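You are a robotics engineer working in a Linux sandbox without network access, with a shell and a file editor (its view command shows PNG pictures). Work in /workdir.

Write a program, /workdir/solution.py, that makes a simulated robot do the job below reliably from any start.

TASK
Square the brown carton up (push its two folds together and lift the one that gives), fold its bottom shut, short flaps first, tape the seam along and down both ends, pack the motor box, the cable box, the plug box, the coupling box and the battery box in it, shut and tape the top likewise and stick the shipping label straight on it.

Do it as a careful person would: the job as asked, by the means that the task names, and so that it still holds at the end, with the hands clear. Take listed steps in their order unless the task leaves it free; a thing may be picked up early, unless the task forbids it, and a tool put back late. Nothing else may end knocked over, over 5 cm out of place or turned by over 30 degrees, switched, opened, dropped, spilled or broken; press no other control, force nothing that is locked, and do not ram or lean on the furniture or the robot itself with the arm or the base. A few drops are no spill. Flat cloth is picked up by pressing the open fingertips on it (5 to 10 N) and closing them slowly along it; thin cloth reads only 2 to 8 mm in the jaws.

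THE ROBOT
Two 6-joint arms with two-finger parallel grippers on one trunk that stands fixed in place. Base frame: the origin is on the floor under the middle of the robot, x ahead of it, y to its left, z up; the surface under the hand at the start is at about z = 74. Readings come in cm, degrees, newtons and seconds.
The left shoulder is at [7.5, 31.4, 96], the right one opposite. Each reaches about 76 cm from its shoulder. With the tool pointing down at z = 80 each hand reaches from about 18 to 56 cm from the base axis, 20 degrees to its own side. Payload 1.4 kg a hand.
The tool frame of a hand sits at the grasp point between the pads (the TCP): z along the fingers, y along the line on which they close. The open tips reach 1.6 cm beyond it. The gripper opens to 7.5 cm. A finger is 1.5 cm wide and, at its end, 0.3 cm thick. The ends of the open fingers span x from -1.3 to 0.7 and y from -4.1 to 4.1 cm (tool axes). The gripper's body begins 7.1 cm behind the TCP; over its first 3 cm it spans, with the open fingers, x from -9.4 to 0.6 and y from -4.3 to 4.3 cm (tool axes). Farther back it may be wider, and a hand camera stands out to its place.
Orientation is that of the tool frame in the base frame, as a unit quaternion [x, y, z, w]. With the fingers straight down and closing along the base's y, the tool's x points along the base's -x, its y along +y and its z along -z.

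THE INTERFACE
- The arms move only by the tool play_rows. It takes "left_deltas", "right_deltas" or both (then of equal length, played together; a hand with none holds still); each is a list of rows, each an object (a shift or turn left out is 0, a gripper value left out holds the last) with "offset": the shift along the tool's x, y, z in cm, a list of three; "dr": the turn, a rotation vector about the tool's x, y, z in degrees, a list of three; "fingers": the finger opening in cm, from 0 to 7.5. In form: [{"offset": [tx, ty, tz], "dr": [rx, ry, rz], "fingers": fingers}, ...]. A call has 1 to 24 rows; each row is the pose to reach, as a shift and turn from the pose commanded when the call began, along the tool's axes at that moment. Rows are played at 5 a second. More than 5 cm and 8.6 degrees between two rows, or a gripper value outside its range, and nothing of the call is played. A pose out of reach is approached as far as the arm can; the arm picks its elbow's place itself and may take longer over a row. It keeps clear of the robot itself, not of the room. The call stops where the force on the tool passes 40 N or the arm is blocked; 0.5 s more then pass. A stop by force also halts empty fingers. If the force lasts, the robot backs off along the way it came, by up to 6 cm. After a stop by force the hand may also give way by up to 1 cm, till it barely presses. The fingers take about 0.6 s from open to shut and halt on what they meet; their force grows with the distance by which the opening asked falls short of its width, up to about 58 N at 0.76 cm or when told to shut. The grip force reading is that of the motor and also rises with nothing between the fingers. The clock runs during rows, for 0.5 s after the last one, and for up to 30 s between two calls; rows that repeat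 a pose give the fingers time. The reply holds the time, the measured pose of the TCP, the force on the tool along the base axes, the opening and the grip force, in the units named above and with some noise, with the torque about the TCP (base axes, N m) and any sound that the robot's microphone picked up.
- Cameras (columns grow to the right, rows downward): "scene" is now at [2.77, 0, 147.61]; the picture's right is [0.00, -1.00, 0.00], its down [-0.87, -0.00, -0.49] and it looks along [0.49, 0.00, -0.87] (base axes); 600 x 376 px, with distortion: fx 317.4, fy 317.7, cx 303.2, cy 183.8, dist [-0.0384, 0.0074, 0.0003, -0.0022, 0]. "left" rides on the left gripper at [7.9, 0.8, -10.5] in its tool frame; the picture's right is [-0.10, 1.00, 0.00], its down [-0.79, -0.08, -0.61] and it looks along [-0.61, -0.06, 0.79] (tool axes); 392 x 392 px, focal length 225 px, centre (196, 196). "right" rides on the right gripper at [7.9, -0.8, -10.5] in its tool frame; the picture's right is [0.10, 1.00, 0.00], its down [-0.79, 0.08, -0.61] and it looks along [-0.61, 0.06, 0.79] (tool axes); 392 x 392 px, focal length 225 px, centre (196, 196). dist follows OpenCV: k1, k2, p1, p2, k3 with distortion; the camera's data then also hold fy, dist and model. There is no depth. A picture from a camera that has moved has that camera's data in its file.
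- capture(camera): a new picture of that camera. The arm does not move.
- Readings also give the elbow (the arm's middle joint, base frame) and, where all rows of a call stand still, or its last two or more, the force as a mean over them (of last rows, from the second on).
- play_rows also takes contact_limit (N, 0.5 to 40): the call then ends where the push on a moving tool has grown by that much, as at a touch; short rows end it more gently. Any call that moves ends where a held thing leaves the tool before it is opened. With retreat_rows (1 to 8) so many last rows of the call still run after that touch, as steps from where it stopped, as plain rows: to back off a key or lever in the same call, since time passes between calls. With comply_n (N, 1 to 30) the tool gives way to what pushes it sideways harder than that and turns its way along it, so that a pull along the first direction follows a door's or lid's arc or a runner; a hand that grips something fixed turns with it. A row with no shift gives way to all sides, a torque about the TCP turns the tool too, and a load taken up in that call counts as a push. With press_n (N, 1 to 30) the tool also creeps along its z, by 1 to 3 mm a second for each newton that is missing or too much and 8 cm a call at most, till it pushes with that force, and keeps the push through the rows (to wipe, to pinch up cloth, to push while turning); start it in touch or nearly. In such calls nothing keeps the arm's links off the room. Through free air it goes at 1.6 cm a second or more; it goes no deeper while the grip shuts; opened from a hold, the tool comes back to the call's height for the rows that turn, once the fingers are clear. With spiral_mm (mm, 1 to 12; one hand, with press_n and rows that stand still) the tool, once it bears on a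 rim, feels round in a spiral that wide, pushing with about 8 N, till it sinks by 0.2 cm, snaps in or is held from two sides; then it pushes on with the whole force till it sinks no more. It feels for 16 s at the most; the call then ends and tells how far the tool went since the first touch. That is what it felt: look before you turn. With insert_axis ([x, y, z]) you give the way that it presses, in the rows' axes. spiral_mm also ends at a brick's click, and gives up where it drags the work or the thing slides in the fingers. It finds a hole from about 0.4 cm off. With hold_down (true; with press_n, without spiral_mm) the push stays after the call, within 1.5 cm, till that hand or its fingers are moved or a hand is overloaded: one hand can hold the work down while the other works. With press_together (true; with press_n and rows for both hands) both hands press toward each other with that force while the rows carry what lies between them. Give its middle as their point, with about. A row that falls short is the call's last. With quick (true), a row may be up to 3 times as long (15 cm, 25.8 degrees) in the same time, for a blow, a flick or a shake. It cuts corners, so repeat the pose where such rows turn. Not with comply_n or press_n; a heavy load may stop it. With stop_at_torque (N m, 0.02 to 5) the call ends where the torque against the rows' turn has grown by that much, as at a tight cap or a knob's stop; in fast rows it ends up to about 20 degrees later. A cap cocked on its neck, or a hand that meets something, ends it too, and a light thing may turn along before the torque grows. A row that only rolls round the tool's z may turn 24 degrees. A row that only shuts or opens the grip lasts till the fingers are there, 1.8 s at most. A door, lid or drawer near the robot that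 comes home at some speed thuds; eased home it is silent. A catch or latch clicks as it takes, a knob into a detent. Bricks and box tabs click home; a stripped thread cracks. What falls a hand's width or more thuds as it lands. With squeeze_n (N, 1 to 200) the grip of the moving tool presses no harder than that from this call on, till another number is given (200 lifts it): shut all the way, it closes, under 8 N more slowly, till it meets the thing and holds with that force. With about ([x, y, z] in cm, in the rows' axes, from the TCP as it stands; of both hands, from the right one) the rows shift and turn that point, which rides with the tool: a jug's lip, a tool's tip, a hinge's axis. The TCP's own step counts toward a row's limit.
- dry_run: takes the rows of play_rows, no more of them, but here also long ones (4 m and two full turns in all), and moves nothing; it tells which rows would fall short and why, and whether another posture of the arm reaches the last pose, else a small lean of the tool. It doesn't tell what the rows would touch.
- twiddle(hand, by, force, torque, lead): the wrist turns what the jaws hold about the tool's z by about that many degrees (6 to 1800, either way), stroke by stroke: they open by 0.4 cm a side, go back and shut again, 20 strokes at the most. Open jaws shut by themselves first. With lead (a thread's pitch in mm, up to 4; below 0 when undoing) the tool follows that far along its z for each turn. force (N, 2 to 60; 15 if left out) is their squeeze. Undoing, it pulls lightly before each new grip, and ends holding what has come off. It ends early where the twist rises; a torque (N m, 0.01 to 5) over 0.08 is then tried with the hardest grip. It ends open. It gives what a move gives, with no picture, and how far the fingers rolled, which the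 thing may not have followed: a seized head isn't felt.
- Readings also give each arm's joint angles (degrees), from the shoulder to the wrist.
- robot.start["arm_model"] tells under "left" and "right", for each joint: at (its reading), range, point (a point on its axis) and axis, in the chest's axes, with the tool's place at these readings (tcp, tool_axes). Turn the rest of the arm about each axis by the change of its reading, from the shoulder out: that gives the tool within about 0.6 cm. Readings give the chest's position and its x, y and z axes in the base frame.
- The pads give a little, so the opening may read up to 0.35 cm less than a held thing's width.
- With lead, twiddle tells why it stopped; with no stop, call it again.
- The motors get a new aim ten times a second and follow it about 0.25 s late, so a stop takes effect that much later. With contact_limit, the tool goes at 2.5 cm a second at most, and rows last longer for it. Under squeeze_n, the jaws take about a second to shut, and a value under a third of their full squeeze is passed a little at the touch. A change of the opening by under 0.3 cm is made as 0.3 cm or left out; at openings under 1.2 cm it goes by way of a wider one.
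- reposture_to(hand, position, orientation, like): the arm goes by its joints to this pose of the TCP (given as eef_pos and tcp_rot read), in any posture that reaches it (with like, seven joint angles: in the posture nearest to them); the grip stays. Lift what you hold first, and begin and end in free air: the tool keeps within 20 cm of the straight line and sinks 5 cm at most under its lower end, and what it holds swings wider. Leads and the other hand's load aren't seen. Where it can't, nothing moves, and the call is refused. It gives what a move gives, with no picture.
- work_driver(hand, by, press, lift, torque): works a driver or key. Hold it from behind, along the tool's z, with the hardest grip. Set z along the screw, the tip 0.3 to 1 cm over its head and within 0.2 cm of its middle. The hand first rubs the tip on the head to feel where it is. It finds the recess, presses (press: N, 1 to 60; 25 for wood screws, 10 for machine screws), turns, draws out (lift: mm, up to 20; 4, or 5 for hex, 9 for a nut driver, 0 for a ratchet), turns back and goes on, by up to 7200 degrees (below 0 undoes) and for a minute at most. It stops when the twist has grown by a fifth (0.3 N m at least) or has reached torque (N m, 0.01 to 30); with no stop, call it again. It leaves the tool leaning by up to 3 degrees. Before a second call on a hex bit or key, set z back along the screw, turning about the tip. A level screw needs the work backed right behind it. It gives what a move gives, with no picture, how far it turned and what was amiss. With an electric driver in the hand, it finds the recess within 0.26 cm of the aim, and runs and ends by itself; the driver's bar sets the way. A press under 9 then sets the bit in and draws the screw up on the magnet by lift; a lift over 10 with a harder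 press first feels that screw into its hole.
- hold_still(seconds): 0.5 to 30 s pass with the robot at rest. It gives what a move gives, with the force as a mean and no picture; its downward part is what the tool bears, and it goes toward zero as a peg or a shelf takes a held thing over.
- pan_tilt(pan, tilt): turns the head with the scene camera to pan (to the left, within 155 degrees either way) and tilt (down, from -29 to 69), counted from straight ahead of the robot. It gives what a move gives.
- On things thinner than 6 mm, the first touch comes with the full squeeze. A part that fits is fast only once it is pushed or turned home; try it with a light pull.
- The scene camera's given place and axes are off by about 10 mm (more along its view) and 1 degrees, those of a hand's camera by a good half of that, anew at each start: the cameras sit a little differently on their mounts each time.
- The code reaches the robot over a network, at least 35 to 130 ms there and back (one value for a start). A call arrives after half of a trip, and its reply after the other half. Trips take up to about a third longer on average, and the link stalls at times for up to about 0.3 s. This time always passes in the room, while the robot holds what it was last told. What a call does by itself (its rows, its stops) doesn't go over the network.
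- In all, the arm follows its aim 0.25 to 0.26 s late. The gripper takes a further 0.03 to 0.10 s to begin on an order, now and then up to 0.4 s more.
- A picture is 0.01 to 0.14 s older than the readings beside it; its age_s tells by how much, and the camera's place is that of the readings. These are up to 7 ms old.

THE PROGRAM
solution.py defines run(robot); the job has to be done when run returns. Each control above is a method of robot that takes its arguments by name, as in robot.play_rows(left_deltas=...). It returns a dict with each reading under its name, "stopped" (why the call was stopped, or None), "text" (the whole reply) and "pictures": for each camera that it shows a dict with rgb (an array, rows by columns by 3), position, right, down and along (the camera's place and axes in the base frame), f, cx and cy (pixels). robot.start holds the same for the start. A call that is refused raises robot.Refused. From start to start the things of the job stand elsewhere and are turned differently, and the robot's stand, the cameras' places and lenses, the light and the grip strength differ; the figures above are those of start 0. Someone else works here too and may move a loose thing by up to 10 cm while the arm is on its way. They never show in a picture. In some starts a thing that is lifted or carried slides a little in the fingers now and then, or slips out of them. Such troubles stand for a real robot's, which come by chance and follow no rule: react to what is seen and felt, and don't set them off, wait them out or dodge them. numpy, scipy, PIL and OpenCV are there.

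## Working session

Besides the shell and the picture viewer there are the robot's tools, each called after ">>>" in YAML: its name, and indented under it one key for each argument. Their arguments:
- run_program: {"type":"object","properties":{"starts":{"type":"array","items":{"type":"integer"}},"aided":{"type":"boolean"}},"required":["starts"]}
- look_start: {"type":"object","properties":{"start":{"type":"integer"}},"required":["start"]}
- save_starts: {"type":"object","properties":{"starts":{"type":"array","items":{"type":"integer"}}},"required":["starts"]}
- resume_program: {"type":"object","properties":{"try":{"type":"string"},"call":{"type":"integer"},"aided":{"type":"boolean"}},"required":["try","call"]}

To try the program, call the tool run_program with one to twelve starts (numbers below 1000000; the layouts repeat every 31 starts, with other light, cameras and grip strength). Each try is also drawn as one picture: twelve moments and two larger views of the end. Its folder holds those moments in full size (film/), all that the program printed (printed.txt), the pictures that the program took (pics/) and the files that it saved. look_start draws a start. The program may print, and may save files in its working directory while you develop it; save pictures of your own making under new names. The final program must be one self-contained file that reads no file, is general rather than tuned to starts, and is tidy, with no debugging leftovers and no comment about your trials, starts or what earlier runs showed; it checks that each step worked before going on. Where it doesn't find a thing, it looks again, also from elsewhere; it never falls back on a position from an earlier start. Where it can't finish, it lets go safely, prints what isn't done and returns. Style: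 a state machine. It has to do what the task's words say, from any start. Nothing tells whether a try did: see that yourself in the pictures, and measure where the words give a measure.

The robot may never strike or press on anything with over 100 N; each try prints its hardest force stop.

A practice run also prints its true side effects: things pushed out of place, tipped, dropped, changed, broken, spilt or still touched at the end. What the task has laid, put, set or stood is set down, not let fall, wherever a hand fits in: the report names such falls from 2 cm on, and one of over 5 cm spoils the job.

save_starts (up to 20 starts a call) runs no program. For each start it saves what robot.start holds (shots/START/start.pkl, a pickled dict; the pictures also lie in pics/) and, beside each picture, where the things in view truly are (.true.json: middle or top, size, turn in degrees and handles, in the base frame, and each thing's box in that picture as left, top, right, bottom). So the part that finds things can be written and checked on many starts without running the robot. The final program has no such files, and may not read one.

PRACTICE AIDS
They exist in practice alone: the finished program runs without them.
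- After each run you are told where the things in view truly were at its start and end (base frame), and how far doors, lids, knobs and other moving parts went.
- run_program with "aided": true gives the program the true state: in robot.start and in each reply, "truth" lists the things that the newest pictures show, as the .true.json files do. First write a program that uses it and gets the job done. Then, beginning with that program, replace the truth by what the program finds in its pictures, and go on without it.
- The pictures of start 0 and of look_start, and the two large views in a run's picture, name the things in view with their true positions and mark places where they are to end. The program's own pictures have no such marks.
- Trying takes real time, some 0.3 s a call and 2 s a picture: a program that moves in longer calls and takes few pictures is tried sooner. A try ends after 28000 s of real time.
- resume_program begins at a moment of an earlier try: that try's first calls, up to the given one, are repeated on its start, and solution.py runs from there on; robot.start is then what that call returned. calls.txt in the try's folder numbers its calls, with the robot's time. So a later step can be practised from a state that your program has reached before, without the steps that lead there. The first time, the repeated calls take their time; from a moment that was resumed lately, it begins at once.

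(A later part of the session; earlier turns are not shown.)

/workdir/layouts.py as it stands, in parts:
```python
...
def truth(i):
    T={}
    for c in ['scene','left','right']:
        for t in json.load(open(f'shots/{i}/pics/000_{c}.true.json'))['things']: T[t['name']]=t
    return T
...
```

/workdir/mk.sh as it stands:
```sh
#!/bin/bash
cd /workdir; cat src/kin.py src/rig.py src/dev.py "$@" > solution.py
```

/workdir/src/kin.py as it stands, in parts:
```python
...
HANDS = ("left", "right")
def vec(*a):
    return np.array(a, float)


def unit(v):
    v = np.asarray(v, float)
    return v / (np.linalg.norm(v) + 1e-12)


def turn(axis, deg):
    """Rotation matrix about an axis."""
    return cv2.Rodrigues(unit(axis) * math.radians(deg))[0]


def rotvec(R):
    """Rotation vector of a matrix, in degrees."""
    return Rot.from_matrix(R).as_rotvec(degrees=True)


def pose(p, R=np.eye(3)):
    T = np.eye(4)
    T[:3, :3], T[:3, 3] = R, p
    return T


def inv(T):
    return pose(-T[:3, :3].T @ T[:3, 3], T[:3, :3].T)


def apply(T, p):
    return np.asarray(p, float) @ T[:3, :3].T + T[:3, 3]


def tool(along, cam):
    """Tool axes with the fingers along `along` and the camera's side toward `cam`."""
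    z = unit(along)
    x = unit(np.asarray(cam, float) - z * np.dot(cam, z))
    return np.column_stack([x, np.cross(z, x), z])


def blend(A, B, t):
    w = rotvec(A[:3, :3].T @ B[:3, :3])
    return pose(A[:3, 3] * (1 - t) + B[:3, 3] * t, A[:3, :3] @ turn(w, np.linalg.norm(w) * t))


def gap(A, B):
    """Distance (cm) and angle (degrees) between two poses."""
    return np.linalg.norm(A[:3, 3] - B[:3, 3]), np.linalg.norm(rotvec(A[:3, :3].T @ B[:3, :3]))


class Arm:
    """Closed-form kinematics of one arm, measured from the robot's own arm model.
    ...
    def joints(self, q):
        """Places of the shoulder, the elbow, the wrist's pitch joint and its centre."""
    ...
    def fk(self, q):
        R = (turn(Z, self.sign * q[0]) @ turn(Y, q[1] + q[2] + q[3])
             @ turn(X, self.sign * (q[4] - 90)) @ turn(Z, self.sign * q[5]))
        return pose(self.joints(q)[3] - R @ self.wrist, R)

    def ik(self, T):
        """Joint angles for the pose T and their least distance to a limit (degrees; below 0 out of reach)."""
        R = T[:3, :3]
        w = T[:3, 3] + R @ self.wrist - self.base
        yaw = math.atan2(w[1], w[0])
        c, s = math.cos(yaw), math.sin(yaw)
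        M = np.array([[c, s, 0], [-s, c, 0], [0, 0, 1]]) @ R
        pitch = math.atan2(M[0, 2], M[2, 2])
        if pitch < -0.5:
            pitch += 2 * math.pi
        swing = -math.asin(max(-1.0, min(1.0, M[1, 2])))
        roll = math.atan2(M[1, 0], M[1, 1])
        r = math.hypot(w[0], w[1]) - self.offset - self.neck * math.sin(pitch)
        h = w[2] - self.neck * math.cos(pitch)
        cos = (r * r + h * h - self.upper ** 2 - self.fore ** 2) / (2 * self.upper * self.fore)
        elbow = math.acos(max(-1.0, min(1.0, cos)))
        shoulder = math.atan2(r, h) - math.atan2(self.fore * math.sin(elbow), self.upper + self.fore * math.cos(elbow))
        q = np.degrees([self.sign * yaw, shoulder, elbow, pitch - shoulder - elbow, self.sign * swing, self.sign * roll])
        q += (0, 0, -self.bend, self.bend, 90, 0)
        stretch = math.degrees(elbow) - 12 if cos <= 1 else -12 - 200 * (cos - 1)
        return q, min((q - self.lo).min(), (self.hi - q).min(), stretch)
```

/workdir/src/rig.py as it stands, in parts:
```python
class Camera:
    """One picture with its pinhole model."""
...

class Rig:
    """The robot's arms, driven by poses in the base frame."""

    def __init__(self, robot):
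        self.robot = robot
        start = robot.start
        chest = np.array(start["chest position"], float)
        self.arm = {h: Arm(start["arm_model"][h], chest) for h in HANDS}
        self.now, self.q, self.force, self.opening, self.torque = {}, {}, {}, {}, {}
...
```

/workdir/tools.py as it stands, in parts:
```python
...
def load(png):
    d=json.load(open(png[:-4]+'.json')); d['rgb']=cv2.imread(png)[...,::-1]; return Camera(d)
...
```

```bash
cd /workdir && python3 - <<'EOF'
s=open('src/kin.py').read()
s=s.replace('''    def ik(self, T):''','''    def torques(self, q, point, force):
        """Joint torques (N m) with which the arm puts this force on a point that rides with the tool."""
        shoulder, elbow, pitch, centre = self.joints(q)
        R = turn(Z, self.sign * q[0])
        axes = [self.sign * Z] + [R[:, 1]] * 3 + [self.sign * R @ turn(Y, q[1] + q[2] + q[3])[:, 0], self.sign * self.fk(q)[:3, 2]]
        arms = point - np.array([self.base, shoulder, elbow, pitch, centre, centre])
        return (np.cross(arms, force) * axes).sum(1) / 100

    def ik(self, T):''')
open('src/kin.py','w').write(s)
s=open('src/rig.py').read()
cam=s[:s.index('class Rig:')]
open('src/rig.py','w').write(cam+'''class Trouble(Exception):
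    """A step did not come out as it should."""


TIP = vec(-0.3, 0, 1.6)
NONE = np.zeros(3)


def tip(p, R):
    """The tool's pose with its fingertips at p."""
    return pose(np.asarray(p, float) - R @ TIP, R)


class Rig:
    """The robot's arms, driven by poses in the base frame.

    The joints are soft, so each command leads its goal by what friction, the load and the wanted push will take."""
    STIFFNESS = np.radians([80, 80, 80, 10, 10, 10])
    FRICTION = vec(0.25, 1.25, 1.05, 1.05, 1.05, 1.0)
    SAG = vec(0, 0.15, 0.25, 0, 0, 0)

    def __init__(self, robot):
        self.robot = robot
        start = robot.start
        chest = np.array(start["chest position"], float)
        self.arm = {h: Arm(start["arm_model"][h], chest) for h in HANDS}
        self.now, self.force, self.opening = {}, {}, {}
        self.read(start)
        self.goal, self.sent = dict(self.now), dict(self.now)
        self.slack = {h: np.zeros(6) for h in HANDS}
        self.trim = {h: np.zeros(6) for h in HANDS}
        self.push = {h: NONE for h in HANDS}
        self.point = {h: TIP for h in HANDS}
        self.load = {h: (0.0, NONE) for h in HANDS}

    def read(self, reply):
        self.reply = reply
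        for h in HANDS:
            if h + "_eef_pos" in reply:
                self.now[h] = pose(reply[h + "_eef_pos"], Rot.from_quat(reply[h + "_tcp_rot"]).as_matrix())
                self.force[h] = np.array(reply.get(h + "_mean force", reply[h + "_force"]), float)
                self.opening[h] = reply[h + "_opening"]
                self.time = reply["time_s"]
        return reply

    def angles(self, hand, T=None):
        return self.arm[hand].ik(self.now[hand] if T is None else T)[0]

    def tip(self, hand):
        return apply(self.now[hand], self.point[hand])

    def lead(self, hand, q, push):
        """The joint command that holds the arm at q while it pushes with this force."""
        arm = self.arm[hand]
        T = arm.fk(q)
        weight, centre = self.load[hand]
        torque = arm.torques(q, apply(T, self.point[hand]), push) + arm.torques(q, apply(T, centre), weight * Z)
        return np.clip(q + torque / self.STIFFNESS + self.FRICTION * self.slack[hand] - self.SAG + self.trim[hand],
                       arm.lo + 0.5, arm.hi - 0.5)

    def play(self, commands, fingers=None, **options):
        """Send joint commands as rows, with rows put between where a step is too long; False if stopped."""
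        rows = {h: [] for h in commands}
        last = {h: self.angles(h, self.sent[h]) for h in commands}
        for i in range(len(next(iter(commands.values())))):
            gaps = [gap(self.arm[h].fk(last[h]), self.arm[h].fk(commands[h][i])) for h in commands]
            n = max(1, math.ceil(max(max(d / 4.6, a / 8.0) for d, a in gaps)))
            for h in commands:
                rows[h] += [self.arm[h].fk(last[h] + (commands[h][i] - last[h]) * (k + 1) / n) for k in range(n)]
                last[h] = commands[h][i]
        for i in range(0, len(next(iter(rows.values()))), 24):
            args = {}
            for h, path in rows.items():
                steps = [inv(self.sent[h]) @ T for T in path[i:i + 24]]
                grip = {"fingers": float(fingers[h])} if fingers and h in fingers else {}
                args[h + "_deltas"] = [dict(grip, offset=D[:3, 3].tolist(), dr=rotvec(D[:3, :3]).tolist()) for D in steps]
                self.sent[h] = path[i:i + 24][-1]
            reply = self.read(self.robot.play_rows(**args, **options))
            short = [k for k in reply if "out of reach" in k]
            if short or reply["stopped"]:
                print("   !", reply["stopped"], short)
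                for h in rows:
                    self.sent[h] = self.goal[h] = self.now[h]
                    self.slack[h], self.push[h] = np.zeros(6), NONE
                return False
        return True

    def run(self, angles, pushes=None, fingers=None, **options):
        """Lead the arms through these joint angles, one row each."""
        commands = {h: [] for h in angles}
        for h, path in angles.items():
            before = self.angles(h, self.goal[h])
            for i, q in enumerate(path):
                self.slack[h] = np.clip(self.slack[h] + (q - before) / 0.25, -1, 1)
                if pushes and h in pushes:
                    self.push[h] = pushes[h][i]
                commands[h].append(self.lead(h, q, self.push[h]))
                before = q
            self.goal[h] = self.arm[h].fk(before)
        return self.play(commands, fingers, **options)

    def solve(self, hand, T):
        q, margin = self.arm[hand].ik(T)
        if margin < -1:
            raise Trouble("the %s hand cannot reach %s" % (hand, T[:3, 3].round()))
        return q

    def follow(self, paths, step=3.0, deg=6.0, push=None, fingers=None, **options):
        """Go straight through way poses, the hands in time with each other. push gives a force for each pose."""
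        angles, pushes = {h: [] for h in paths}, {h: [] for h in paths}
        last = {h: (self.goal[h], self.push[h]) for h in paths}
        for i in range(len(next(iter(paths.values())))):
            ends = {h: (paths[h][i], np.broadcast_to(push[h], (len(paths[h]), 3))[i] if push and h in push else last[h][1])
                    for h in paths}
            sizes = [(*gap(last[h][0], ends[h][0]), np.linalg.norm(ends[h][1] - last[h][1])) for h in paths]
            n = max(1, math.ceil(max(max(d / step, a / deg, f / 3) for d, a, f in sizes) - 1e-6))
            for h in paths:
                for t in np.arange(1, n + 1) / n:
                    angles[h].append(self.solve(h, blend(last[h][0], ends[h][0], t)))
                    pushes[h].append(last[h][1] * (1 - t) + ends[h][1] * t)
            last = ends
        return self.run(angles, pushes, fingers, **options)

    def swing(self, goals, fingers=None, step=4.0, deg=7.0):
        """Go by the joints to these angles."""
        begin = {h: self.angles(h, self.goal[h]) for h in goals}
        n = 1
        while True:
            paths = {h: [begin[h] + (goals[h] - begin[h]) * k / n for k in range(n + 1)] for h in goals}
            gaps = [gap(self.arm[h].fk(a), self.arm[h].fk(b)) for h, p in paths.items() for a, b in zip(p, p[1:])]
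            worst = max(max(d / step, a / deg) for d, a in gaps)
            if worst <= 1:
                return self.run({h: p[1:] for h, p in paths.items()}, fingers=fingers)
            n = math.ceil(n * worst)

    def settle(self, hands, rounds=1):
        """In free air, take out what is left between the goal and the pose reached."""
        for _ in range(rounds):
            commands = {}
            for h in hands:
                q = self.angles(h, self.goal[h])
                error = q - self.angles(h)
                back = (error * self.slack[h] < 0) & (np.abs(error) > 0.3)
                self.trim[h] = self.trim[h] + np.where(back | (error * self.slack[h] >= 0), error, 0) * 0.8
                self.slack[h] = np.where(back, -np.sign(self.slack[h]), self.slack[h])
                commands[h] = [self.lead(h, q, self.push[h])] * 2
            self.play(commands)

    def grip(self, fingers, rows=2, **options):
        return self.play({h: [self.angles(h, self.sent[h])] * rows for h in fingers}, fingers, **options)

    def capture(self, name):
        reply = self.robot.capture(camera=name)
        self.truth = {t["name"]: t for t in reply.get("truth", [])}
        return Camera(reply["pictures"][name])
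''')
open('src/dev.py','w').write('''import pickle, sys, time, os, glob, copy
np.set_printoptions(precision=2, suppress=True, linewidth=160)
CAM = {"left": (vec(7.9, 0.8, -10.5)), "right": vec(7.9, -0.8, -10.5)}
_init, _play = Rig.__init__, Rig.play
def _key(g):
    return np.array([g.time/1.2, *g.reply['left_eef_pos'], *g.reply['right_eef_pos']])
def mark(g, tag='', **extra):
    """checkpoint: a resume at the last play_rows call restores this state"""
    rec = dict(key=_key(g), tag=tag, state={k: copy.deepcopy(v) for k, v in g.__dict__.items() if k not in ('robot','reply','arm','now','force','opening','time','truth')})
    with open('log2.pkl', 'ab') as f: pickle.dump(rec, f)
def records(path):
    out = []
    with open(path, 'rb') as f:
        while True:
            try: out.append(pickle.load(f))
            except EOFError: return out
def play(g, *a, **k):
    ok = _play(g, *a, **k); mark(g); return ok
Rig.play = play
def init(g, robot):
    _init(g, robot)
    if g.time > 0:
        for p in sorted(glob.glob('/workdir/runs/*/log2.pkl'))[::-1][:60]:
            hit = [r for r in records(p) if np.abs(r['key'] - _key(g)).max() < 0.12]
            if hit:
                g.__dict__.update(hit[-1]['state']); mark(g); return
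        print('NO CMD RECORD')
Rig.__init__ = init

def look_pose(rig, hand, target, along, dist, up=16, low=79):
    best = None
    along = unit(along)
    ref = unit(np.cross(along, Z + 0.01 * X))
    for a in range(0, 360, 10):
        R = tool(along, turn(along, a) @ ref) @ turn(Y, up)
        T = pose(np.asarray(target) - along * dist - R @ CAM[hand], R)
        q, m = rig.arm[hand].ik(T)
        if m > 4 and T[2, 3] > low:
            cost = abs(q[5]) + abs(q[4] - 90) - 2 * min(T[2, 3], 90)
            if best is None or cost < best[0]:
                best = (cost, q, T)
    return best and best[1:]

def goto(g, fingers=None, **T):
    return g.swing({h: g.solve(h,t) for h,t in T.items()}, fingers)

def state(g, tag='', hands=HANDS):
    f=lambda v,n=1: '('+' '.join('%.*f'%(n,x) for x in v)+')'
    print(tag, 't=%.0f'%g.time, ' | '.join('%s %s e%s %.0f F%s'%(h[0], f(g.tip(h)), f(g.tip(h)-apply(g.goal[h],g.point[h])), gap(g.now[h],g.goal[h])[1], f(g.force[h],0)) for h in hands))

def carton(g, cam='scene'):
    c=g.capture(cam); T=g.truth
    s=''; P={}
    for n,t in T.items():
        if n=='brown carton': s+=' front %s yaw %s tilt %s;'%(t['centre'],t['yaw'],t['tilt'])
        elif n=='brown carton inside': s+=' in %s %s;'%(t['top'],t['yaw'])
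        elif n.startswith('brown carton'): P[''.join(w[0] for w in n.split()[2:])]=t['now']
    print('   ',s,' '.join('%s=%.0f'%(k,P[k]) for k in sorted(P,key=lambda k:(len(k),k[1],k))))
    return c

def grasp(b,u=-7,flip=False,deep=0.6):
    R=turn(Y,90-b).T@tool(-Z,X if flip else -X)
    return pose(vec(u,-1.6,0)+R[:,2]*deep,R)
ROLLER=vec(14.1,-5,0)
def gunpose(p,s,gam):
    g=math.radians(gam); u=math.cos(g)*s-math.sin(g)*Z; v=-math.sin(g)*s-math.cos(g)*Z
    R=np.column_stack([u,v,np.cross(u,v)]); return pose(p-R@ROLLER,R)
def up(T,z): return pose(vec(0,0,z))@T
def gun(g,cam='scene'):
    g.capture(cam); t=g.truth.get('red tape gun'); print('   gun',t and {k:t[k] for k in ('centre','yaw','tilt','handles')})
    return t and pose(t['centre'],turn(Z,t['yaw']))
sin=lambda d: math.sin(math.radians(d)); cos=lambda d: math.cos(math.radians(d))
''')
EOF
cat > exp/e9.py <<'EOF'
def run(robot):
    g = Rig(robot)
    C = pose(vec(39,8.5,74))
    lean=lambda a: tool(vec(0,sin(a),-cos(a)), -X)
    P = lambda y,z,a: C@tip(vec(0,y,z),lean(a))
    goto(g,{'left':0,'right':0},left=P(13.5,8,-34),right=P(-30.5,8,34)); state(g)
    g.follow({'left':[P(13.5,1.5,-34)],'right':[P(-30.5,1.5,34)]},step=1.5); state(g)
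    g.follow({'left':[P(13.5,0.2,-34)],'right':[P(-30.5,0.2,34)]},step=0.5,push={'left':-3*Z,'right':-2*Z}); state(g)
    g.follow({'left':[P(12.3,0.2,-34)],'right':[P(-29,0.2,34)]},step=0.5,push={'left':vec(0,-4,-3),'right':vec(0,4,-2)}); state(g); carton(g)
    for f in (8,12,16,20,24):
        g.follow({'left':[P(12.3,0.2,-34)],'right':[P(-29,0.8,34)]},step=0.5,push={'left':vec(0,-f,-3-f*0.1),'right':vec(0,f,0)}); state(g,f); carton(g)
        if g.tip('right')[2]>77: break
EOF
./mk.sh exp/e9.py
```

```text
(no output)
```

>>> run_program:
  starts: [17]
  aided: true

```text
start 17: the program ran to its end; ended at 11 s after 15 calls; force stops 0; side effects: pk carton is still touched; pk carton right is still touched; picture: runs/014_start17/film.png
truly, at the start (base frame, cm): brown carton middle [39.0, 8.5, 74.2], turned -90.0 degrees; motor box middle [26.4, 36.3, 76.1], turned -177.0 degrees; brown carton inside top [34.5, 8.5, 82.8], turned -90.0 degrees; cable box middle [61.4, 12.4, 75.8], turned 146.0 degrees; plug box middle [38.8, 33.5, 75.6], turned -85.0 degrees; coupling box middle [60.5, 40.1, 76.0], turned -95.0 degrees; battery box middle [65.4, 28.4, 75.3], turned -27.0 degrees; shipping label middle [64.5, -33.0, 81.5], turned -90.0 degrees; red tape gun middle [40.4, -35.6, 76.9], turned 10.0 degrees; brown carton left bottom flap middle [30.0, 12.0, 74.9], turned to 0.0 degrees (shut 90.0, open 0.0); brown carton left wall middle [39.0, 12.0, 74.9], turned to 2.0 degrees (shut 90.0, open 0.0); brown carton front bottom flap middle [29.6, 8.5, 74.2], turned to 0.0 degrees (shut 90.0, open 0.0); brown carton left top flap middle [48.0, 12.0, 74.9], turned to 0.0 degrees (shut 90.0, open 0.0); brown carton front top flap middle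 [48.4, 8.5, 74.2], turned to 0.0 degrees (shut 90.0, open 0.0); brown carton right bottom flap middle [30.0, -12.0, 74.5], turned to -0.0 degrees (shut 90.0, open 0.0); brown carton right wall middle [39.0, -12.0, 74.5], turned to 2.0 degrees (shut 90.0, open 0.0)
truly, at the end (base frame, cm): brown carton middle [38.8, 9.1, 74.2], turned -91.0 degrees; motor box middle [26.4, 36.3, 76.1], turned -177.0 degrees; brown carton inside top [34.4, 9.1, 82.8], turned -91.0 degrees; cable box middle [61.4, 12.4, 75.8], turned 146.0 degrees; plug box middle [38.8, 33.5, 75.6], turned -85.0 degrees; coupling box middle [60.5, 40.1, 76.0], turned -95.0 degrees; battery box middle [65.4, 28.4, 75.3], turned -27.0 degrees; shipping label middle [64.5, -33.0, 81.5], turned -90.0 degrees; brown carton left wall middle [38.9, 12.6, 75.0], turned to 3.1 degrees (shut 90.0, open 0.0); brown carton right wall middle [38.6, -11.5, 74.6], turned to 3.1 degrees (shut 90.0, open 0.0); brown carton left bottom flap middle [29.9, 12.7, 75.0], turned to 0.0 degrees (shut 90.0, open 0.0); brown carton right bottom flap middle [29.6, -11.3, 74.6], turned to -0.0 degrees (shut 90.0, open 0.0); brown carton back wall middle [38.6, -7.9, 75.5], turned to 176.9 degrees (shut 90.0, open 0.0); brown carton left top flap middle [47.9, 12.5, 75.0], turned to 0.0 degrees (shut 90.0, open 0.0); red tape gun middle [40.4, -35.7, 76.9], turned 10.0 degrees; brown carton front bottom flap middle [29.4, 9.2, 74.2], turned to 0.0 degrees (shut 90.0, open 0.0)
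truly, parts that move: brown carton left bottom flap turns from 90 (shut) to 0 (open) degrees: 0 at the start, 0 to 0 on the way, 0 at the end; brown carton left wall turns from 90 (shut) to 0 (open) degrees: 2 at the start, 2 to 3.1 on the way, 3.1 at the end; brown carton front bottom flap turns from 90 (shut) to 0 (open) degrees: 0 at the start, 0 to 0 on the way, 0 at the end; brown carton left top flap turns from 90 (shut) to 0 (open) degrees: 0 at the start, 0 to 0 on the way, 0 at the end; brown carton front top flap turns from 90 (shut) to 0 (open) degrees: 0 at the start, 0 to 0 on the way, 0 at the end; brown carton right bottom flap turns from 90 (shut) to 0 (open) degrees: -0 at the start, -0 to -0 on the way, -0 at the end; brown carton right wall turns from 90 (shut) to 0 (open) degrees: 2 at the start, 2 to 3.1 on the way, 3.1 at the end; brown carton back wall turns from 90 (shut) to 0 (open) degrees: 178 at the start, 176.9 to 178 on the way, 176.9 at the end
 t=2 l (38.8 22.3 81.8) e(-0.2 0.3 -0.2) 1 F(-6 -1 -0) | r (38.4 -22.4 81.6) e(-0.6 -0.4 -0.4) 2 F(1 -1 2)
 t=4 l (38.8 22.0 75.3) e(-0.2 0.0 -0.2) 0 F(1 0 2) | r (38.7 -22.1 75.5) e(-0.3 -0.1 -0.0) 1 F(0 -1 2)
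 t=5 l (38.9 22.1 74.2) e(-0.1 0.1 -0.0) 1 F(1 0 7) | r (38.9 -22.0 74.5) e(-0.1 0.0 0.3) 1 F(1 -1 6)
 t=6 l (39.0 20.9 74.3) e(-0.0 0.1 0.1) 1 F(4 7 2) | r (39.1 -19.9 74.6) e(0.1 0.6 0.4) 1 F(3 -3 -0)
     front [39.0, 9.0, 74.2] yaw -90.0 tilt 0; in [34.5, 9.0, 82.8] -90.0; bw=178 lw=2 rw=2 fbf=0 lbf=0 rbf=-0 ltf=0
8 t=7 l (39.0 20.8 74.3) e(-0.0 0.0 0.1) 1 F(7 12 5) | r (38.6 -19.8 74.9) e(-0.4 0.7 0.1) 2 F(5 -6 -4)
     front [38.9, 9.0, 74.3] yaw -91.0 tilt 0; in [34.4, 9.1, 82.9] -91.0; bw=178 lw=2 rw=2 fbf=0 lbf=0 rbf=-0 ltf=0
12 t=8 l (39.0 20.7 74.3) e(-0.0 -0.1 0.1) 1 F(2 14 4) | r (38.5 -19.7 75.0) e(-0.5 0.8 0.2) 2 F(6 -10 -5)
     front [38.8, 9.1, 74.3] yaw -91.0 tilt 0; in [34.4, 9.2, 82.9] -91.0; bw=178 lw=2 rw=2 fbf=0 lbf=0 rbf=-0 ltf=0
16 t=9 l (39.0 20.6 74.3) e(-0.0 -0.2 0.1) 1 F(4 18 5) | r (38.4 -19.6 75.0) e(-0.6 0.9 0.2) 2 F(4 -14 -1)
     front [38.8, 9.1, 74.3] yaw -91.0 tilt 0; in [34.4, 9.2, 82.9] -91.0; bw=178 lw=2 rw=2 fbf=0 lbf=0 rbf=-0 ltf=0
20 t=10 l (38.9 20.6 74.4) e(-0.1 -0.2 0.2) 1 F(4 21 5) | r (38.4 -19.5 75.1) e(-0.6 1.0 0.3) 2 F(3 -17 -1)
     front [38.8, 9.1, 74.3] yaw -91.0 tilt 0; in [34.4, 9.2, 82.9] -91.0; bw=178 lw=2 rw=2 fbf=0 lbf=0 rbf=-0 ltf=0
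24 t=11 l (38.9 20.5 74.4) e(-0.1 -0.3 0.2) 1 F(2 23 5) | r (38.3 -19.4 75.1) e(-0.7 1.1 0.3) 3 F(3 -22 -0)
     front [38.8, 9.1, 74.2] yaw -91.0 tilt 0; in [34.4, 9.1, 82.8] -91.0; bw=177 lw=3 rw=3 fbf=0 lbf=0 rbf=-0 ltf=0
```

```bash
cd /workdir && cat > exp/e10.py <<'EOF'
def run(robot):
    g = Rig(robot)
    C = pose(vec(39,8.5,74))
    lean=lambda a: tool(vec(0,sin(a),-cos(a)), -X)
    P = lambda y,z,a: C@tip(vec(0,y,z),lean(a))
    goto(g,{'left':0,'right':0},left=P(13.5,8,-34),right=P(-30.5,8,34))
    g.follow({'left':[P(13.5,1.5,-34)],'right':[P(-30.5,1.5,34)]},step=1.5)
    g.follow({'left':[P(13.5,0.2,-34)],'right':[P(-30.5,0.2,34)]},step=0.5,push={'left':-3*Z,'right':-2*Z})
    g.follow({'left':[P(12.3,0.2,-34)],'right':[P(-28.6,0.2,34)]},step=0.5,push={'left':vec(0,-4,-3),'right':vec(0,4,-2)})
    def at(th,f,shift=0,r=17,rl=0,al=34):
        A=vec(0,12.3-rl*cos(th),0.2+rl*sin(th)); B=vec(0,-12-r*cos(th)+0.3*cos(th)-0.4*sin(th),r*sin(th)-0.4*cos(th)); d=unit(A-B)*f
        g.follow({'left':[P(A[1]-shift,A[2],-al)],'right':[P(B[1]-shift,B[2],34)]},step=1,push={'left':-d-(3*Z if rl==0 else 0*Z),'right':d}); state(g,th); carton(g)
    at(3,22); at(8,22); at(15,16); at(25,8); at(45,4); at(55,3,10,16.5); at(75,3,10,15); at(90,3,10,14.5,0,40); at(105,3,10,14.5,3,52); at(120,3,10,14.5,5,62); at(135,4,10,14.5,6,68)
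    at(110,1,10,14.5,5,62); at(90,0,10,14.5,5,62)
    g.follow({'left':[pose(vec(0,5,2))@g.goal['left']],'right':[pose(vec(0,-7,0))@g.goal['right']]},step=1); carton(g)
EOF
./mk.sh exp/e10.py
```

```text
(no output)
```

>>> run_program:
  starts: [17]
  aided: true

```text
start 17: the program ran to its end; ended at 29 s after 32 calls; force stops 1, the hardest at 40 N; side effects: none; picture: runs/015_start17/film.png
truly, at the start (base frame, cm): brown carton middle [39.0, 8.5, 74.2], turned -90.0 degrees; motor box middle [26.4, 36.3, 76.1], turned -177.0 degrees; brown carton inside top [34.5, 8.5, 82.8], turned -90.0 degrees; cable box middle [61.4, 12.4, 75.8], turned 146.0 degrees; plug box middle [38.8, 33.5, 75.6], turned -85.0 degrees; coupling box middle [60.5, 40.1, 76.0], turned -95.0 degrees; battery box middle [65.4, 28.4, 75.3], turned -27.0 degrees; shipping label middle [64.5, -33.0, 81.5], turned -90.0 degrees; red tape gun middle [40.4, -35.6, 76.9], turned 10.0 degrees; brown carton left bottom flap middle [30.0, 12.0, 74.9], turned to 0.0 degrees (shut 90.0, open 0.0); brown carton left wall middle [39.0, 12.0, 74.9], turned to 2.0 degrees (shut 90.0, open 0.0); brown carton front bottom flap middle [29.6, 8.5, 74.2], turned to 0.0 degrees (shut 90.0, open 0.0); brown carton left top flap middle [48.0, 12.0, 74.9], turned to 0.0 degrees (shut 90.0, open 0.0); brown carton front top flap middle [48.4, 8.5, 74.2], turned to 0.0 degrees (shut 90.0, open 0.0); brown carton right bottom flap middle [30.0, -12.0, 74.5], turned to -0.0 degrees (shut 90.0, open 0.0); brown carton right wall middle [39.0, -12.0, 74.5], turned to 2.0 degrees (shut 90.0, open 0.0)
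truly, at the end (base frame, cm): brown carton middle [38.8, 0.4, 74.2], turned -89.0 degrees; motor box middle [26.4, 36.3, 76.1], turned -177.0 degrees; cable box middle [61.4, 12.4, 75.8], turned 146.0 degrees; plug box middle [38.8, 33.5, 75.6], turned -85.0 degrees; coupling box middle [60.5, 40.1, 76.0], turned -95.0 degrees; battery box middle [65.4, 28.4, 75.3], turned -27.0 degrees; shipping label middle [64.5, -33.0, 81.5], turned -90.0 degrees; brown carton left wall middle [38.7, 9.5, 82.4], turned to 68.7 degrees (shut 90.0, open 0.0); brown carton right wall middle [38.9, -14.9, 82.2], turned to 68.7 degrees (shut 90.0, open 0.0); brown carton left bottom flap middle [29.7, 9.4, 82.4], turned to 0.1 degrees (shut 90.0, open 0.0); brown carton left top flap middle [47.7, 9.6, 82.4], turned to 0.1 degrees (shut 90.0, open 0.0); brown carton right bottom flap middle [29.9, -15.0, 82.2], turned to -0.2 degrees (shut 90.0, open 0.0); brown carton right top flap middle [47.9, -14.8, 82.2], turned to -0.2 degrees (shut 90.0, open 0.0); brown carton back wall middle [38.8, -5.8, 90.4], turned to 111.3 degrees (shut 90.0, open 0.0); brown carton back bottom flap middle [29.5, -5.8, 90.4], turned to 0.2 degrees (shut 90.0, open 0.0); brown carton back top flap middle [48.2, -5.7, 90.4], turned to 0.1 degrees (shut 90.0, open 0.0)
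truly, parts that move: brown carton left bottom flap turns from 90 (shut) to 0 (open) degrees: 0 at the start, 0 to 0.1 on the way, 0.1 at the end; brown carton left wall turns from 90 (shut) to 0 (open) degrees: 2 at the start, 2 to 135 on the way, 68.7 at the end; brown carton front bottom flap turns from 90 (shut) to 0 (open) degrees: 0 at the start, 0 to 0.2 on the way, 0.2 at the end; brown carton left top flap turns from 90 (shut) to 0 (open) degrees: 0 at the start, 0 to 0.1 on the way, 0.1 at the end; brown carton front top flap turns from 90 (shut) to 0 (open) degrees: 0 at the start, 0 to 0.4 on the way, 0.4 at the end; brown carton right bottom flap turns from 90 (shut) to 0 (open) degrees: -0 at the start, -0.2 to -0 on the way, -0.2 at the end; brown carton right wall turns from 90 (shut) to 0 (open) degrees: 2 at the start, 2 to 135 on the way, 68.7 at the end; brown carton back wall turns from 90 (shut) to 0 (open) degrees: 178 at the start, 45 to 178 on the way, 111.3 at the end
.3) e(-0.0 0.1 0.1) 1 F(3 12 2) | r (39.4 -18.9 81.1) e(0.4 -0.1 0.3) 1 F(-1 -11 -2)
     front [39.1, 9.3, 76.1] yaw -89.0 tilt 9; in [34.6, 10.7, 84.7] -89.0; bw=178 lw=2 rw=2 bbf=0 fbf=0 lbf=0 rbf=-0 ltf=0
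45 t=14 l (39.0 21.0 74.2) e(0.0 0.2 0.0) 1 F(4 8 2) | r (39.7 -17.9 85.3) e(0.7 -2.3 -0.4) 4 F(-0 -12 -2)
     front [39.2, 9.6, 77.4] yaw -89.0 tilt 16; in [34.7, 11.9, 85.7] -89.0; bw=178 lw=2 rw=2 fbf=0 lbf=0 rbf=-0 ftf=0 ltf=0
   ! stopped in row 6 (left hand): the force on the tool passed its limit at 40 N (the readings are from after the stop); the commanded pose is now the measured one []
55 t=15 l (39.7 19.6 74.2) e(0.0 0.0 0.0) 0 F(1 -1 1) | r (39.2 -19.6 86.1) e(0.0 0.0 0.0) 0 F(2 -2 0)
     front [39.5, 8.0, 77.6] yaw -91.0 tilt 17; in [35.0, 10.5, 85.9] -91.0; bw=178 lw=2 rw=2 fbf=0 lbf=0 rbf=-0 ftf=0 ltf=0
75 t=18 l (39.7 18.1 74.1) e(0.7 7.3 -0.1) 12 F(-5 29 19) | r (39.8 -19.5 88.0) e(0.8 -1.8 -0.4) 4 F(-0 -11 -0)
     front [39.8, 7.4, 78.2] yaw -90.0 tilt 19; in [35.3, 10.3, 86.3] -90.0; bw=178 lw=2 rw=2 fbf=0 lbf=0 rbf=-0 ftf=0 ltf=0
90 t=19 l (39.6 18.2 74.1) e(0.6 7.4 -0.1) 16 F(2 24 25) | r (40.3 -19.5 87.2) e(1.3 -5.6 -1.3) 13 F(-0 -20 3)
     front [39.9, 7.3, 77.9] yaw -89.0 tilt 18; in [35.4, 10.0, 86.1] -89.0; bw=178 lw=2 rw=2 fbf=0 lbf=0 rbf=-0 ftf=0 ltf=0
105 t=20 l (38.9 12.8 77.3) e(-0.1 1.2 0.2) 4 F(-1 1 2) | r (39.5 -10.5 87.1) e(0.5 -0.3 -1.0) 6 F(-5 -2 1)
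     front [38.9, 0.6, 76.1] yaw -89.0 tilt 8; bw=76 lw=104 rw=104 fbf=0 lbf=0 rbf=-0 ftf=0 ltf=0 rtf=-0
120 t=22 l (38.8 13.2 78.7) e(-0.2 -0.1 0.2) 1 F(-7 -1 3) | r (39.5 -6.5 86.3) e(0.5 0.3 -0.5) 2 F(-6 -3 0)
     front [39.0, 1.3, 76.5] yaw -89.0 tilt 11; bw=59 lw=121 rw=121 fbf=0 lbf=0 rbf=-0 ftf=0 ltf=0 rtf=-0
135 t=23 l (38.7 14.6 78.8) e(-0.3 -0.5 0.4) 1 F(-5 -2 2) | r (39.5 -2.7 84.6) e(0.5 1.1 0.1) 1 F(-8 -5 2)
     front [38.9, 2.6, 76.5] yaw -89.0 tilt 11; in [34.5, 0.8, 85.0] -89.0; bw=45 lw=135 rw=135 fbf=0 lbf=0 rbf=-0 ltf=0 rtf=-0
110 t=25 l (38.7 12.8 78.8) e(-0.3 0.3 -0.1) 1 F(5 5 -5) | r (39.0 -8.4 87.3) e(0.0 0.6 -0.4) 0 F(2 2 -3)
     front [38.7, 0.9, 76.4] yaw -89.0 tilt 11; bw=66 lw=114 rw=114 fbf=0 lbf=0 rbf=-0 ftf=0 ltf=0 rtf=-0
90 t=27 l (38.7 11.2 78.8) e(-0.3 0.4 -0.4) 1 F(6 3 -5) | r (39.0 -13.6 88.1) e(-0.0 0.3 -0.4) 1 F(5 1 -2)
     front [38.7, -0.6, 76.3] yaw -90.0 tilt 10; bw=82 lw=98 rw=98 bbf=0 fbf=0 lbf=0 rbf=-0 ltf=0 rtf=-0
     front [38.8, 0.4, 74.2] yaw -89.0 tilt 0; bw=111 lw=69 rw=69 bbf=0 lbf=0 rbf=-0 btf=0 ltf=0 rtf=-0
```

```bash
cd /workdir && head -12 runs/015_start17/printed.txt | cut -c1-150; cat runs/015_start17/calls.txt | tr '\n' ';'
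```

```text
3 t=8 l (38.9 20.6 74.4) e(-0.1 -0.2 0.2) 1 F(3 22 3) | r (38.7 -19.2 74.6) e(-0.3 1.0 0.1) 2 F(6 -19 -5)
     front [38.9, 9.2, 74.2] yaw -90.0 tilt 0; in [34.5, 9.2, 82.9] -90.0; bw=178 lw=2 rw=2 bbf=0 lbf=0 rbf=-0 ltf=0
8 t=9 l (38.9 20.6 74.4) e(-0.1 -0.2 0.2) 1 F(4 24 3) | r (38.7 -19.2 75.9) e(-0.3 0.9 -0.0) 2 F(0 -20 -4)
     front [38.9, 9.2, 74.6] yaw -90.0 tilt 2; in [34.5, 9.5, 83.2] -90.0; bw=178 lw=2 rw=2 fbf=0 lbf=0 rbf=-0 ltf=0
15 t=10 l (39.0 20.7 74.4) e(-0.0 -0.1 0.2) 1 F(6 18 3) | r (39.1 -19.1 78.2) e(0.1 0.6 0.2) 2 F(-1 -14 -3)
     front [39.0, 9.2, 75.3] yaw -90.0 tilt 5; in [34.5, 10.0, 83.9] -90.0; bw=178 lw=2 rw=2 fbf=0 lbf=0 rbf=-0 ltf=0
25 t=12 l (39.0 20.9 74.3) e(-0.0 0.1 0.1) 1 F(3 12 2) | r (39.4 -18.9 81.1) e(0.4 -0.1 0.3) 1 F(-1 -11 -2)
     front [39.1, 9.3, 76.1] yaw -89.0 tilt 9; in [34.6, 10.7, 84.7] -89.0; bw=178 lw=2 rw=2 bbf=0 fbf=0 lbf=0 rbf=-0 ltf=0
45 t=14 l (39.0 21.0 74.2) e(0.0 0.2 0.0) 1 F(4 8 2) | r (39.7 -17.9 85.3) e(0.7 -2.3 -0.4) 4 F(-0 -12 -2)
     front [39.2, 9.6, 77.4] yaw -89.0 tilt 16; in [34.7, 11.9, 85.7] -89.0; bw=178 lw=2 rw=2 fbf=0 lbf=0 rbf=-0 ftf=0 ltf=0
   ! stopped in row 6 (left hand): the force on the tool passed its limit at 40 N (the readings are from after the stop); the commanded pose is now th
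55 t=15 l (39.7 19.6 74.2) e(0.0 0.0 0.0) 0 F(1 -1 1) | r (39.2 -19.6 86.1) e(0.0 0.0 0.0) 0 F(2 -2 0)
1 2.0 s play_rows;2 3.5 s play_rows;3 4.7 s play_rows;4 6.1 s play_rows;5 8.0 s play_rows;6 8.1 s capture;7 9.2 s play_rows;8 9.3 s capture;9 10.4 s play_rows;10 10.5 s capture;11 11.7 s play_rows;12 11.7 s capture;13 13.5 s play_rows;14 13.5 s capture;15 15.3 s play_rows;16 15.3 s capture;17 17.7 s play_rows;18 17.7 s capture;19 19.1 s play_rows;20 19.1 s capture;21 20.5 s play_rows;22 20.6 s capture;23 21.9 s play_rows;24 22.0 s capture;25 23.3 s play_rows;26 23.4 s capture;27 25.4 s play_rows;28 25.4 s capture;29 27.0 s play_rows;30 27.0 s capture;31 29.0 s play_rows;32 29.0 s capture;
```

```bash
cd /workdir && cat > exp/e10.py <<'EOF'
def run(robot):
    g = Rig(robot)
    C = pose(vec(39,8.5,74))
    lean=lambda a: tool(vec(0,sin(a),-cos(a)), -X)
    P = lambda y,z,a: C@tip(vec(0,y,z),lean(a))
    AR=0
    goto(g,{'left':0,'right':0},left=P(13.5,8,-34),right=P(-30.5,8,AR))
    g.follow({'left':[P(13.5,1.5,-34)],'right':[P(-30.5,1.5,AR)]},step=1.5)
    g.follow({'left':[P(13.5,0.2,-34)],'right':[P(-30.5,0.2,AR)]},step=0.5,push={'left':-2*Z,'right':-1*Z})
    g.follow({'left':[P(12.3,0.2,-34)],'right':[P(-28.8,0.3,AR)]},step=0.5,push={'left':vec(0,-4,-2),'right':vec(0,4,0)})
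    def at(z,f):
        g.follow({'left':[P(12.3,0.2,-34)],'right':[P(-28.8,z,AR)]},step=1,push={'left':vec(0,-f,-2-0.1*f),'right':vec(0,f,0)}); state(g,f); carton(g)
    at(2.5,8)
    for f in (11,14,17,20,23,26,29,32):
        at(2.5,f)
        if g.truth['brown carton left wall']['now']>4: break
EOF
./mk.sh exp/e10.py
```

```text
(no output)
```

>>> run_program:
  starts: [17]
  aided: true

```text
start 17: the program ran to its end; ended at 10 s after 12 calls; force stops 0; side effects: pk carton is still touched; pk carton back is still touched; picture: runs/016_start17/film.png
truly, at the start (base frame, cm): brown carton middle [39.0, 8.5, 74.2], turned -90.0 degrees; motor box middle [26.4, 36.3, 76.1], turned -177.0 degrees; brown carton inside top [34.5, 8.5, 82.8], turned -90.0 degrees; cable box middle [61.4, 12.4, 75.8], turned 146.0 degrees; plug box middle [38.8, 33.5, 75.6], turned -85.0 degrees; coupling box middle [60.5, 40.1, 76.0], turned -95.0 degrees; battery box middle [65.4, 28.4, 75.3], turned -27.0 degrees; shipping label middle [64.5, -33.0, 81.5], turned -90.0 degrees; red tape gun middle [40.4, -35.6, 76.9], turned 10.0 degrees; brown carton left bottom flap middle [30.0, 12.0, 74.9], turned to 0.0 degrees (shut 90.0, open 0.0); brown carton left wall middle [39.0, 12.0, 74.9], turned to 2.0 degrees (shut 90.0, open 0.0); brown carton front bottom flap middle [29.6, 8.5, 74.2], turned to 0.0 degrees (shut 90.0, open 0.0); brown carton left top flap middle [48.0, 12.0, 74.9], turned to 0.0 degrees (shut 90.0, open 0.0); brown carton front top flap middle [48.4, 8.5, 74.2], turned to 0.0 degrees (shut 90.0, open 0.0); brown carton right bottom flap middle [30.0, -12.0, 74.5], turned to -0.0 degrees (shut 90.0, open 0.0); brown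 carton right wall middle [39.0, -12.0, 74.5], turned to 2.0 degrees (shut 90.0, open 0.0)
truly, at the end (base frame, cm): brown carton middle [38.8, 9.1, 74.2], turned -90.0 degrees; motor box middle [26.4, 36.3, 76.1], turned -177.0 degrees; brown carton inside top [34.4, 9.1, 82.8], turned -90.0 degrees; cable box middle [61.4, 12.4, 75.8], turned 146.0 degrees; plug box middle [38.8, 33.5, 75.6], turned -85.0 degrees; coupling box middle [60.5, 40.1, 76.0], turned -95.0 degrees; battery box middle [65.4, 28.4, 75.3], turned -27.0 degrees; shipping label middle [64.5, -33.0, 81.5], turned -90.0 degrees; brown carton right wall middle [38.9, -11.3, 75.6], turned to 9.4 degrees (shut 90.0, open 0.0); brown carton left wall middle [38.8, 12.8, 76.0], turned to 9.4 degrees (shut 90.0, open 0.0); brown carton back wall middle [38.9, -7.6, 77.4], turned to 170.6 degrees (shut 90.0, open 0.0); brown carton right bottom flap middle [29.9, -11.3, 75.6], turned to -0.0 degrees (shut 90.0, open 0.0); brown carton left bottom flap middle [29.8, 12.7, 76.0], turned to 0.0 degrees (shut 90.0, open 0.0); brown carton left top flap middle [47.8, 12.8, 76.0], turned to 0.0 degrees (shut 90.0, open 0.0); red tape gun middle [40.4, -35.6, 76.9], turned 10.0 degrees; brown carton back top flap middle [48.3, -7.6, 77.4], turned to 0.0 degrees (shut 90.0, open 0.0)
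truly, parts that move: brown carton left bottom flap turns from 90 (shut) to 0 (open) degrees: 0 at the start, 0 to 0 on the way, 0 at the end; brown carton left wall turns from 90 (shut) to 0 (open) degrees: 2 at the start, 2 to 9.4 on the way, 9.4 at the end; brown carton front bottom flap turns from 90 (shut) to 0 (open) degrees: 0 at the start, 0 to 0 on the way, 0 at the end; brown carton left top flap turns from 90 (shut) to 0 (open) degrees: 0 at the start, 0 to 0 on the way, 0 at the end; brown carton front top flap turns from 90 (shut) to 0 (open) degrees: 0 at the start, 0 to 0 on the way, 0 at the end; brown carton right bottom flap turns from 90 (shut) to 0 (open) degrees: -0 at the start, -0 to -0 on the way, -0 at the end; brown carton right wall turns from 90 (shut) to 0 (open) degrees: 2 at the start, 2 to 9.4 on the way, 9.4 at the end; brown carton back wall turns from 90 (shut) to 0 (open) degrees: 178 at the start, 170.6 to 178 on the way, 170.6 at the end
8 t=7 l (38.9 20.9 74.3) e(-0.1 0.1 0.1) 1 F(7 13 4) | r (39.3 -19.8 76.6) e(0.3 0.5 0.1) 2 F(-1 -8 -4)
     front [38.8, 9.1, 74.8] yaw -90.0 tilt 3; in [34.3, 9.5, 83.4] -90.0; bw=178 lw=2 rw=2 lbf=0 rbf=-0 btf=0 ltf=0
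11 t=8 l (38.9 20.8 74.3) e(-0.1 0.0 0.1) 1 F(3 14 4) | r (39.3 -19.7 76.6) e(0.3 0.6 0.1) 2 F(1 -12 -4)
     front [38.8, 9.1, 74.8] yaw -90.0 tilt 3; in [34.3, 9.6, 83.4] -90.0; bw=178 lw=2 rw=2 lbf=0 rbf=-0 btf=0 ltf=0
14 t=9 l (38.9 20.7 74.3) e(-0.1 -0.1 0.1) 1 F(4 16 4) | r (39.4 -19.6 76.7) e(0.4 0.7 0.2) 2 F(-2 -15 -3)
     front [38.8, 9.1, 74.8] yaw -90.0 tilt 3; in [34.4, 9.6, 83.5] -90.0; bw=178 lw=2 rw=2 lbf=0 rbf=-0 btf=0 ltf=0
17 t=10 l (38.9 20.6 74.3) e(-0.1 -0.2 0.1) 1 F(4 21 4) | r (39.4 -19.4 76.8) e(0.4 0.9 0.3) 2 F(1 -17 -2)
     front [38.8, 9.1, 74.2] yaw -90.0 tilt 0; in [34.4, 9.1, 82.8] -90.0; bw=171 lw=9 rw=9 lbf=0 rbf=-0 btf=0 ltf=0
```

```bash
cd /workdir && cat >> src/dev.py <<'EOF'
def tframe(g, show=True):
    """true carton frame: x = toward the left wall, z = toward the top"""
    if show: carton(g)
    else: g.capture('scene')
    T=g.truth; B='brown carton '
    def wall(side):
        if B+side+' wall' in T: return np.array(T[B+side+' wall']['centre']), -np.array(T[B+side+' wall']['axis'])
    l,r=wall('left'),wall('right')
    if not(l and r): print('no walls', list(T)); return None
    return pose((l[0]+r[0])/2, tool(l[1], l[0]-r[0]))
EOF
cat > exp/sq.py <<'EOF'
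def square(g, C, shift=10):
    lean=lambda a: tool(vec(0,sin(a),-cos(a)), -X)
    P = lambda y,z,a: C@tip(vec(0,y,z),lean(a))
    R = C[:3,:3]
    goto(g,{'left':0,'right':0},left=P(13.5,8,-28),right=P(-30.5,8,0))
    g.follow({'left':[P(13.5,1.5,-28)],'right':[P(-30.5,1.5,0)]},step=1.5)
    g.follow({'left':[P(13.5,0.2,-28)],'right':[P(-30.5,0.2,0)]},step=0.5,push={'left':-1*Z,'right':-1*Z})
    g.follow({'left':[P(12.3,0.2,-28)],'right':[P(-28.8,0.3,0)]},step=0.5,push={'left':R@vec(0,-4,-1),'right':R@vec(0,4,0)})
    def at(*steps):
        L,Rr,FL,FR=[],[],[],[]
        for th,f,s,dep,rl,al,ar in steps:
            A=vec(0,12.3-rl*cos(th),0.2+rl*sin(th)); r=17-dep*(th>90); B=vec(0,-11.8-r*cos(th)-0.15*dep,r*sin(th)-dep*(th<=90)-0.3); d=R@unit(A-B)*f
            L.append(P(A[1]-s,A[2],-al)); Rr.append(P(B[1]-s,B[2],ar)); FL.append(-d-(2*Z if rl==0 else 0*Z)); FR.append(d)
        g.follow({'left':L,'right':Rr},step=1.2,deg=4,push={'left':FL,'right':FR}); state(g,th)
    at((9,10,0,0,0,28,0),(9,22,0,0,0,28,0)); carton(g)
    at((20,10,0,0,0,28,0),(32,6,0,0,0,28,0),(45,4,0,0.5,0,28,0),(60,3,0,1.5,0,28,0),(75,3,0,2.5,0,28,0)); carton(g)
    at((80,2,0,2.5,1.5,30,0),(90,2,shift,2.5,2,36,0)); carton(g)
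    at((105,3,shift,3,4,52,10),(120,3,shift,3,5,62,20),(137,6,shift,3,6,68,25)); carton(g)
    g.robot.hold_still(seconds=3)
    at((120,1,shift,3,5,62,20),(100,0,shift,3,5,62,10)); carton(g)
    g.follow({'left':[pose(R@vec(0,5,2))@g.goal['left']],'right':[pose(R@vec(0,-9,0))@g.goal['right']]},step=1)

def flip(g, c, half, z0, z1, a=62, squeeze=5, to=None, rad=16):
    """c: centre xy; squeeze along y"""
    side={'left':1,'right':-1}; to=c if to is None else to
    def P(h,p,ang,gap=0):
        s=side[h]; R=turn(Y,ang)@tool(vec(cos(a),-s*sin(a),0), s*Y)
        return tip(p+Y*s*(half+gap),R)
    p0=vec(*c,z0); p1=vec(*to,z1)
    for h in HANDS: print(h,[round(g.arm[h].ik(P(h,p,an))[1]) for p,an in((p0,0),(p0+8*Z,45),(p1,90))])
    goto(g,{h:7.5 for h in HANDS},**{h:P(h,p0+4*Z,0,5) for h in HANDS})
    g.follow({h:[P(h,p0,0,3),P(h,p0,0,0)] for h in HANDS},step=1,push={h:[NONE,-side[h]*squeeze*Y] for h in HANDS}); state(g,'hold'); carton(g)
    top=74+rad+1.5
    path=[(vec(*c,z0+2),0),(vec(*c,top-1),20),(vec(*(np.add(c,to)/2),top),50),(vec(*to,top),70),(p1+Z*1,90)]
    g.follow({h:[P(h,p,an) for p,an in path] for h in HANDS},step=1.5,deg=5); state(g,'over'); carton(g)
    g.follow({h:[P(h,p1-0.3*Z,90)] for h in HANDS},step=0.5)
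    g.follow({h:[P(h,p1-0.3*Z,90,0.3),P(h,p1,90,4)] for h in HANDS},step=1,push={h:NONE for h in HANDS}); state(g,'let go')
EOF
cat > exp/e11.py <<'EOF'
def run(robot):
    g = Rig(robot)
    square(g,pose(vec(39,8.5,74)))
    F=tframe(g); print(F)
    flip(g,F[:2,3],12.2,F[2,3],74+13.55,to=(42,0)); print(tframe(g))
EOF
./mk.sh exp/sq.py exp/e11.py
```

```text
(no output)
```

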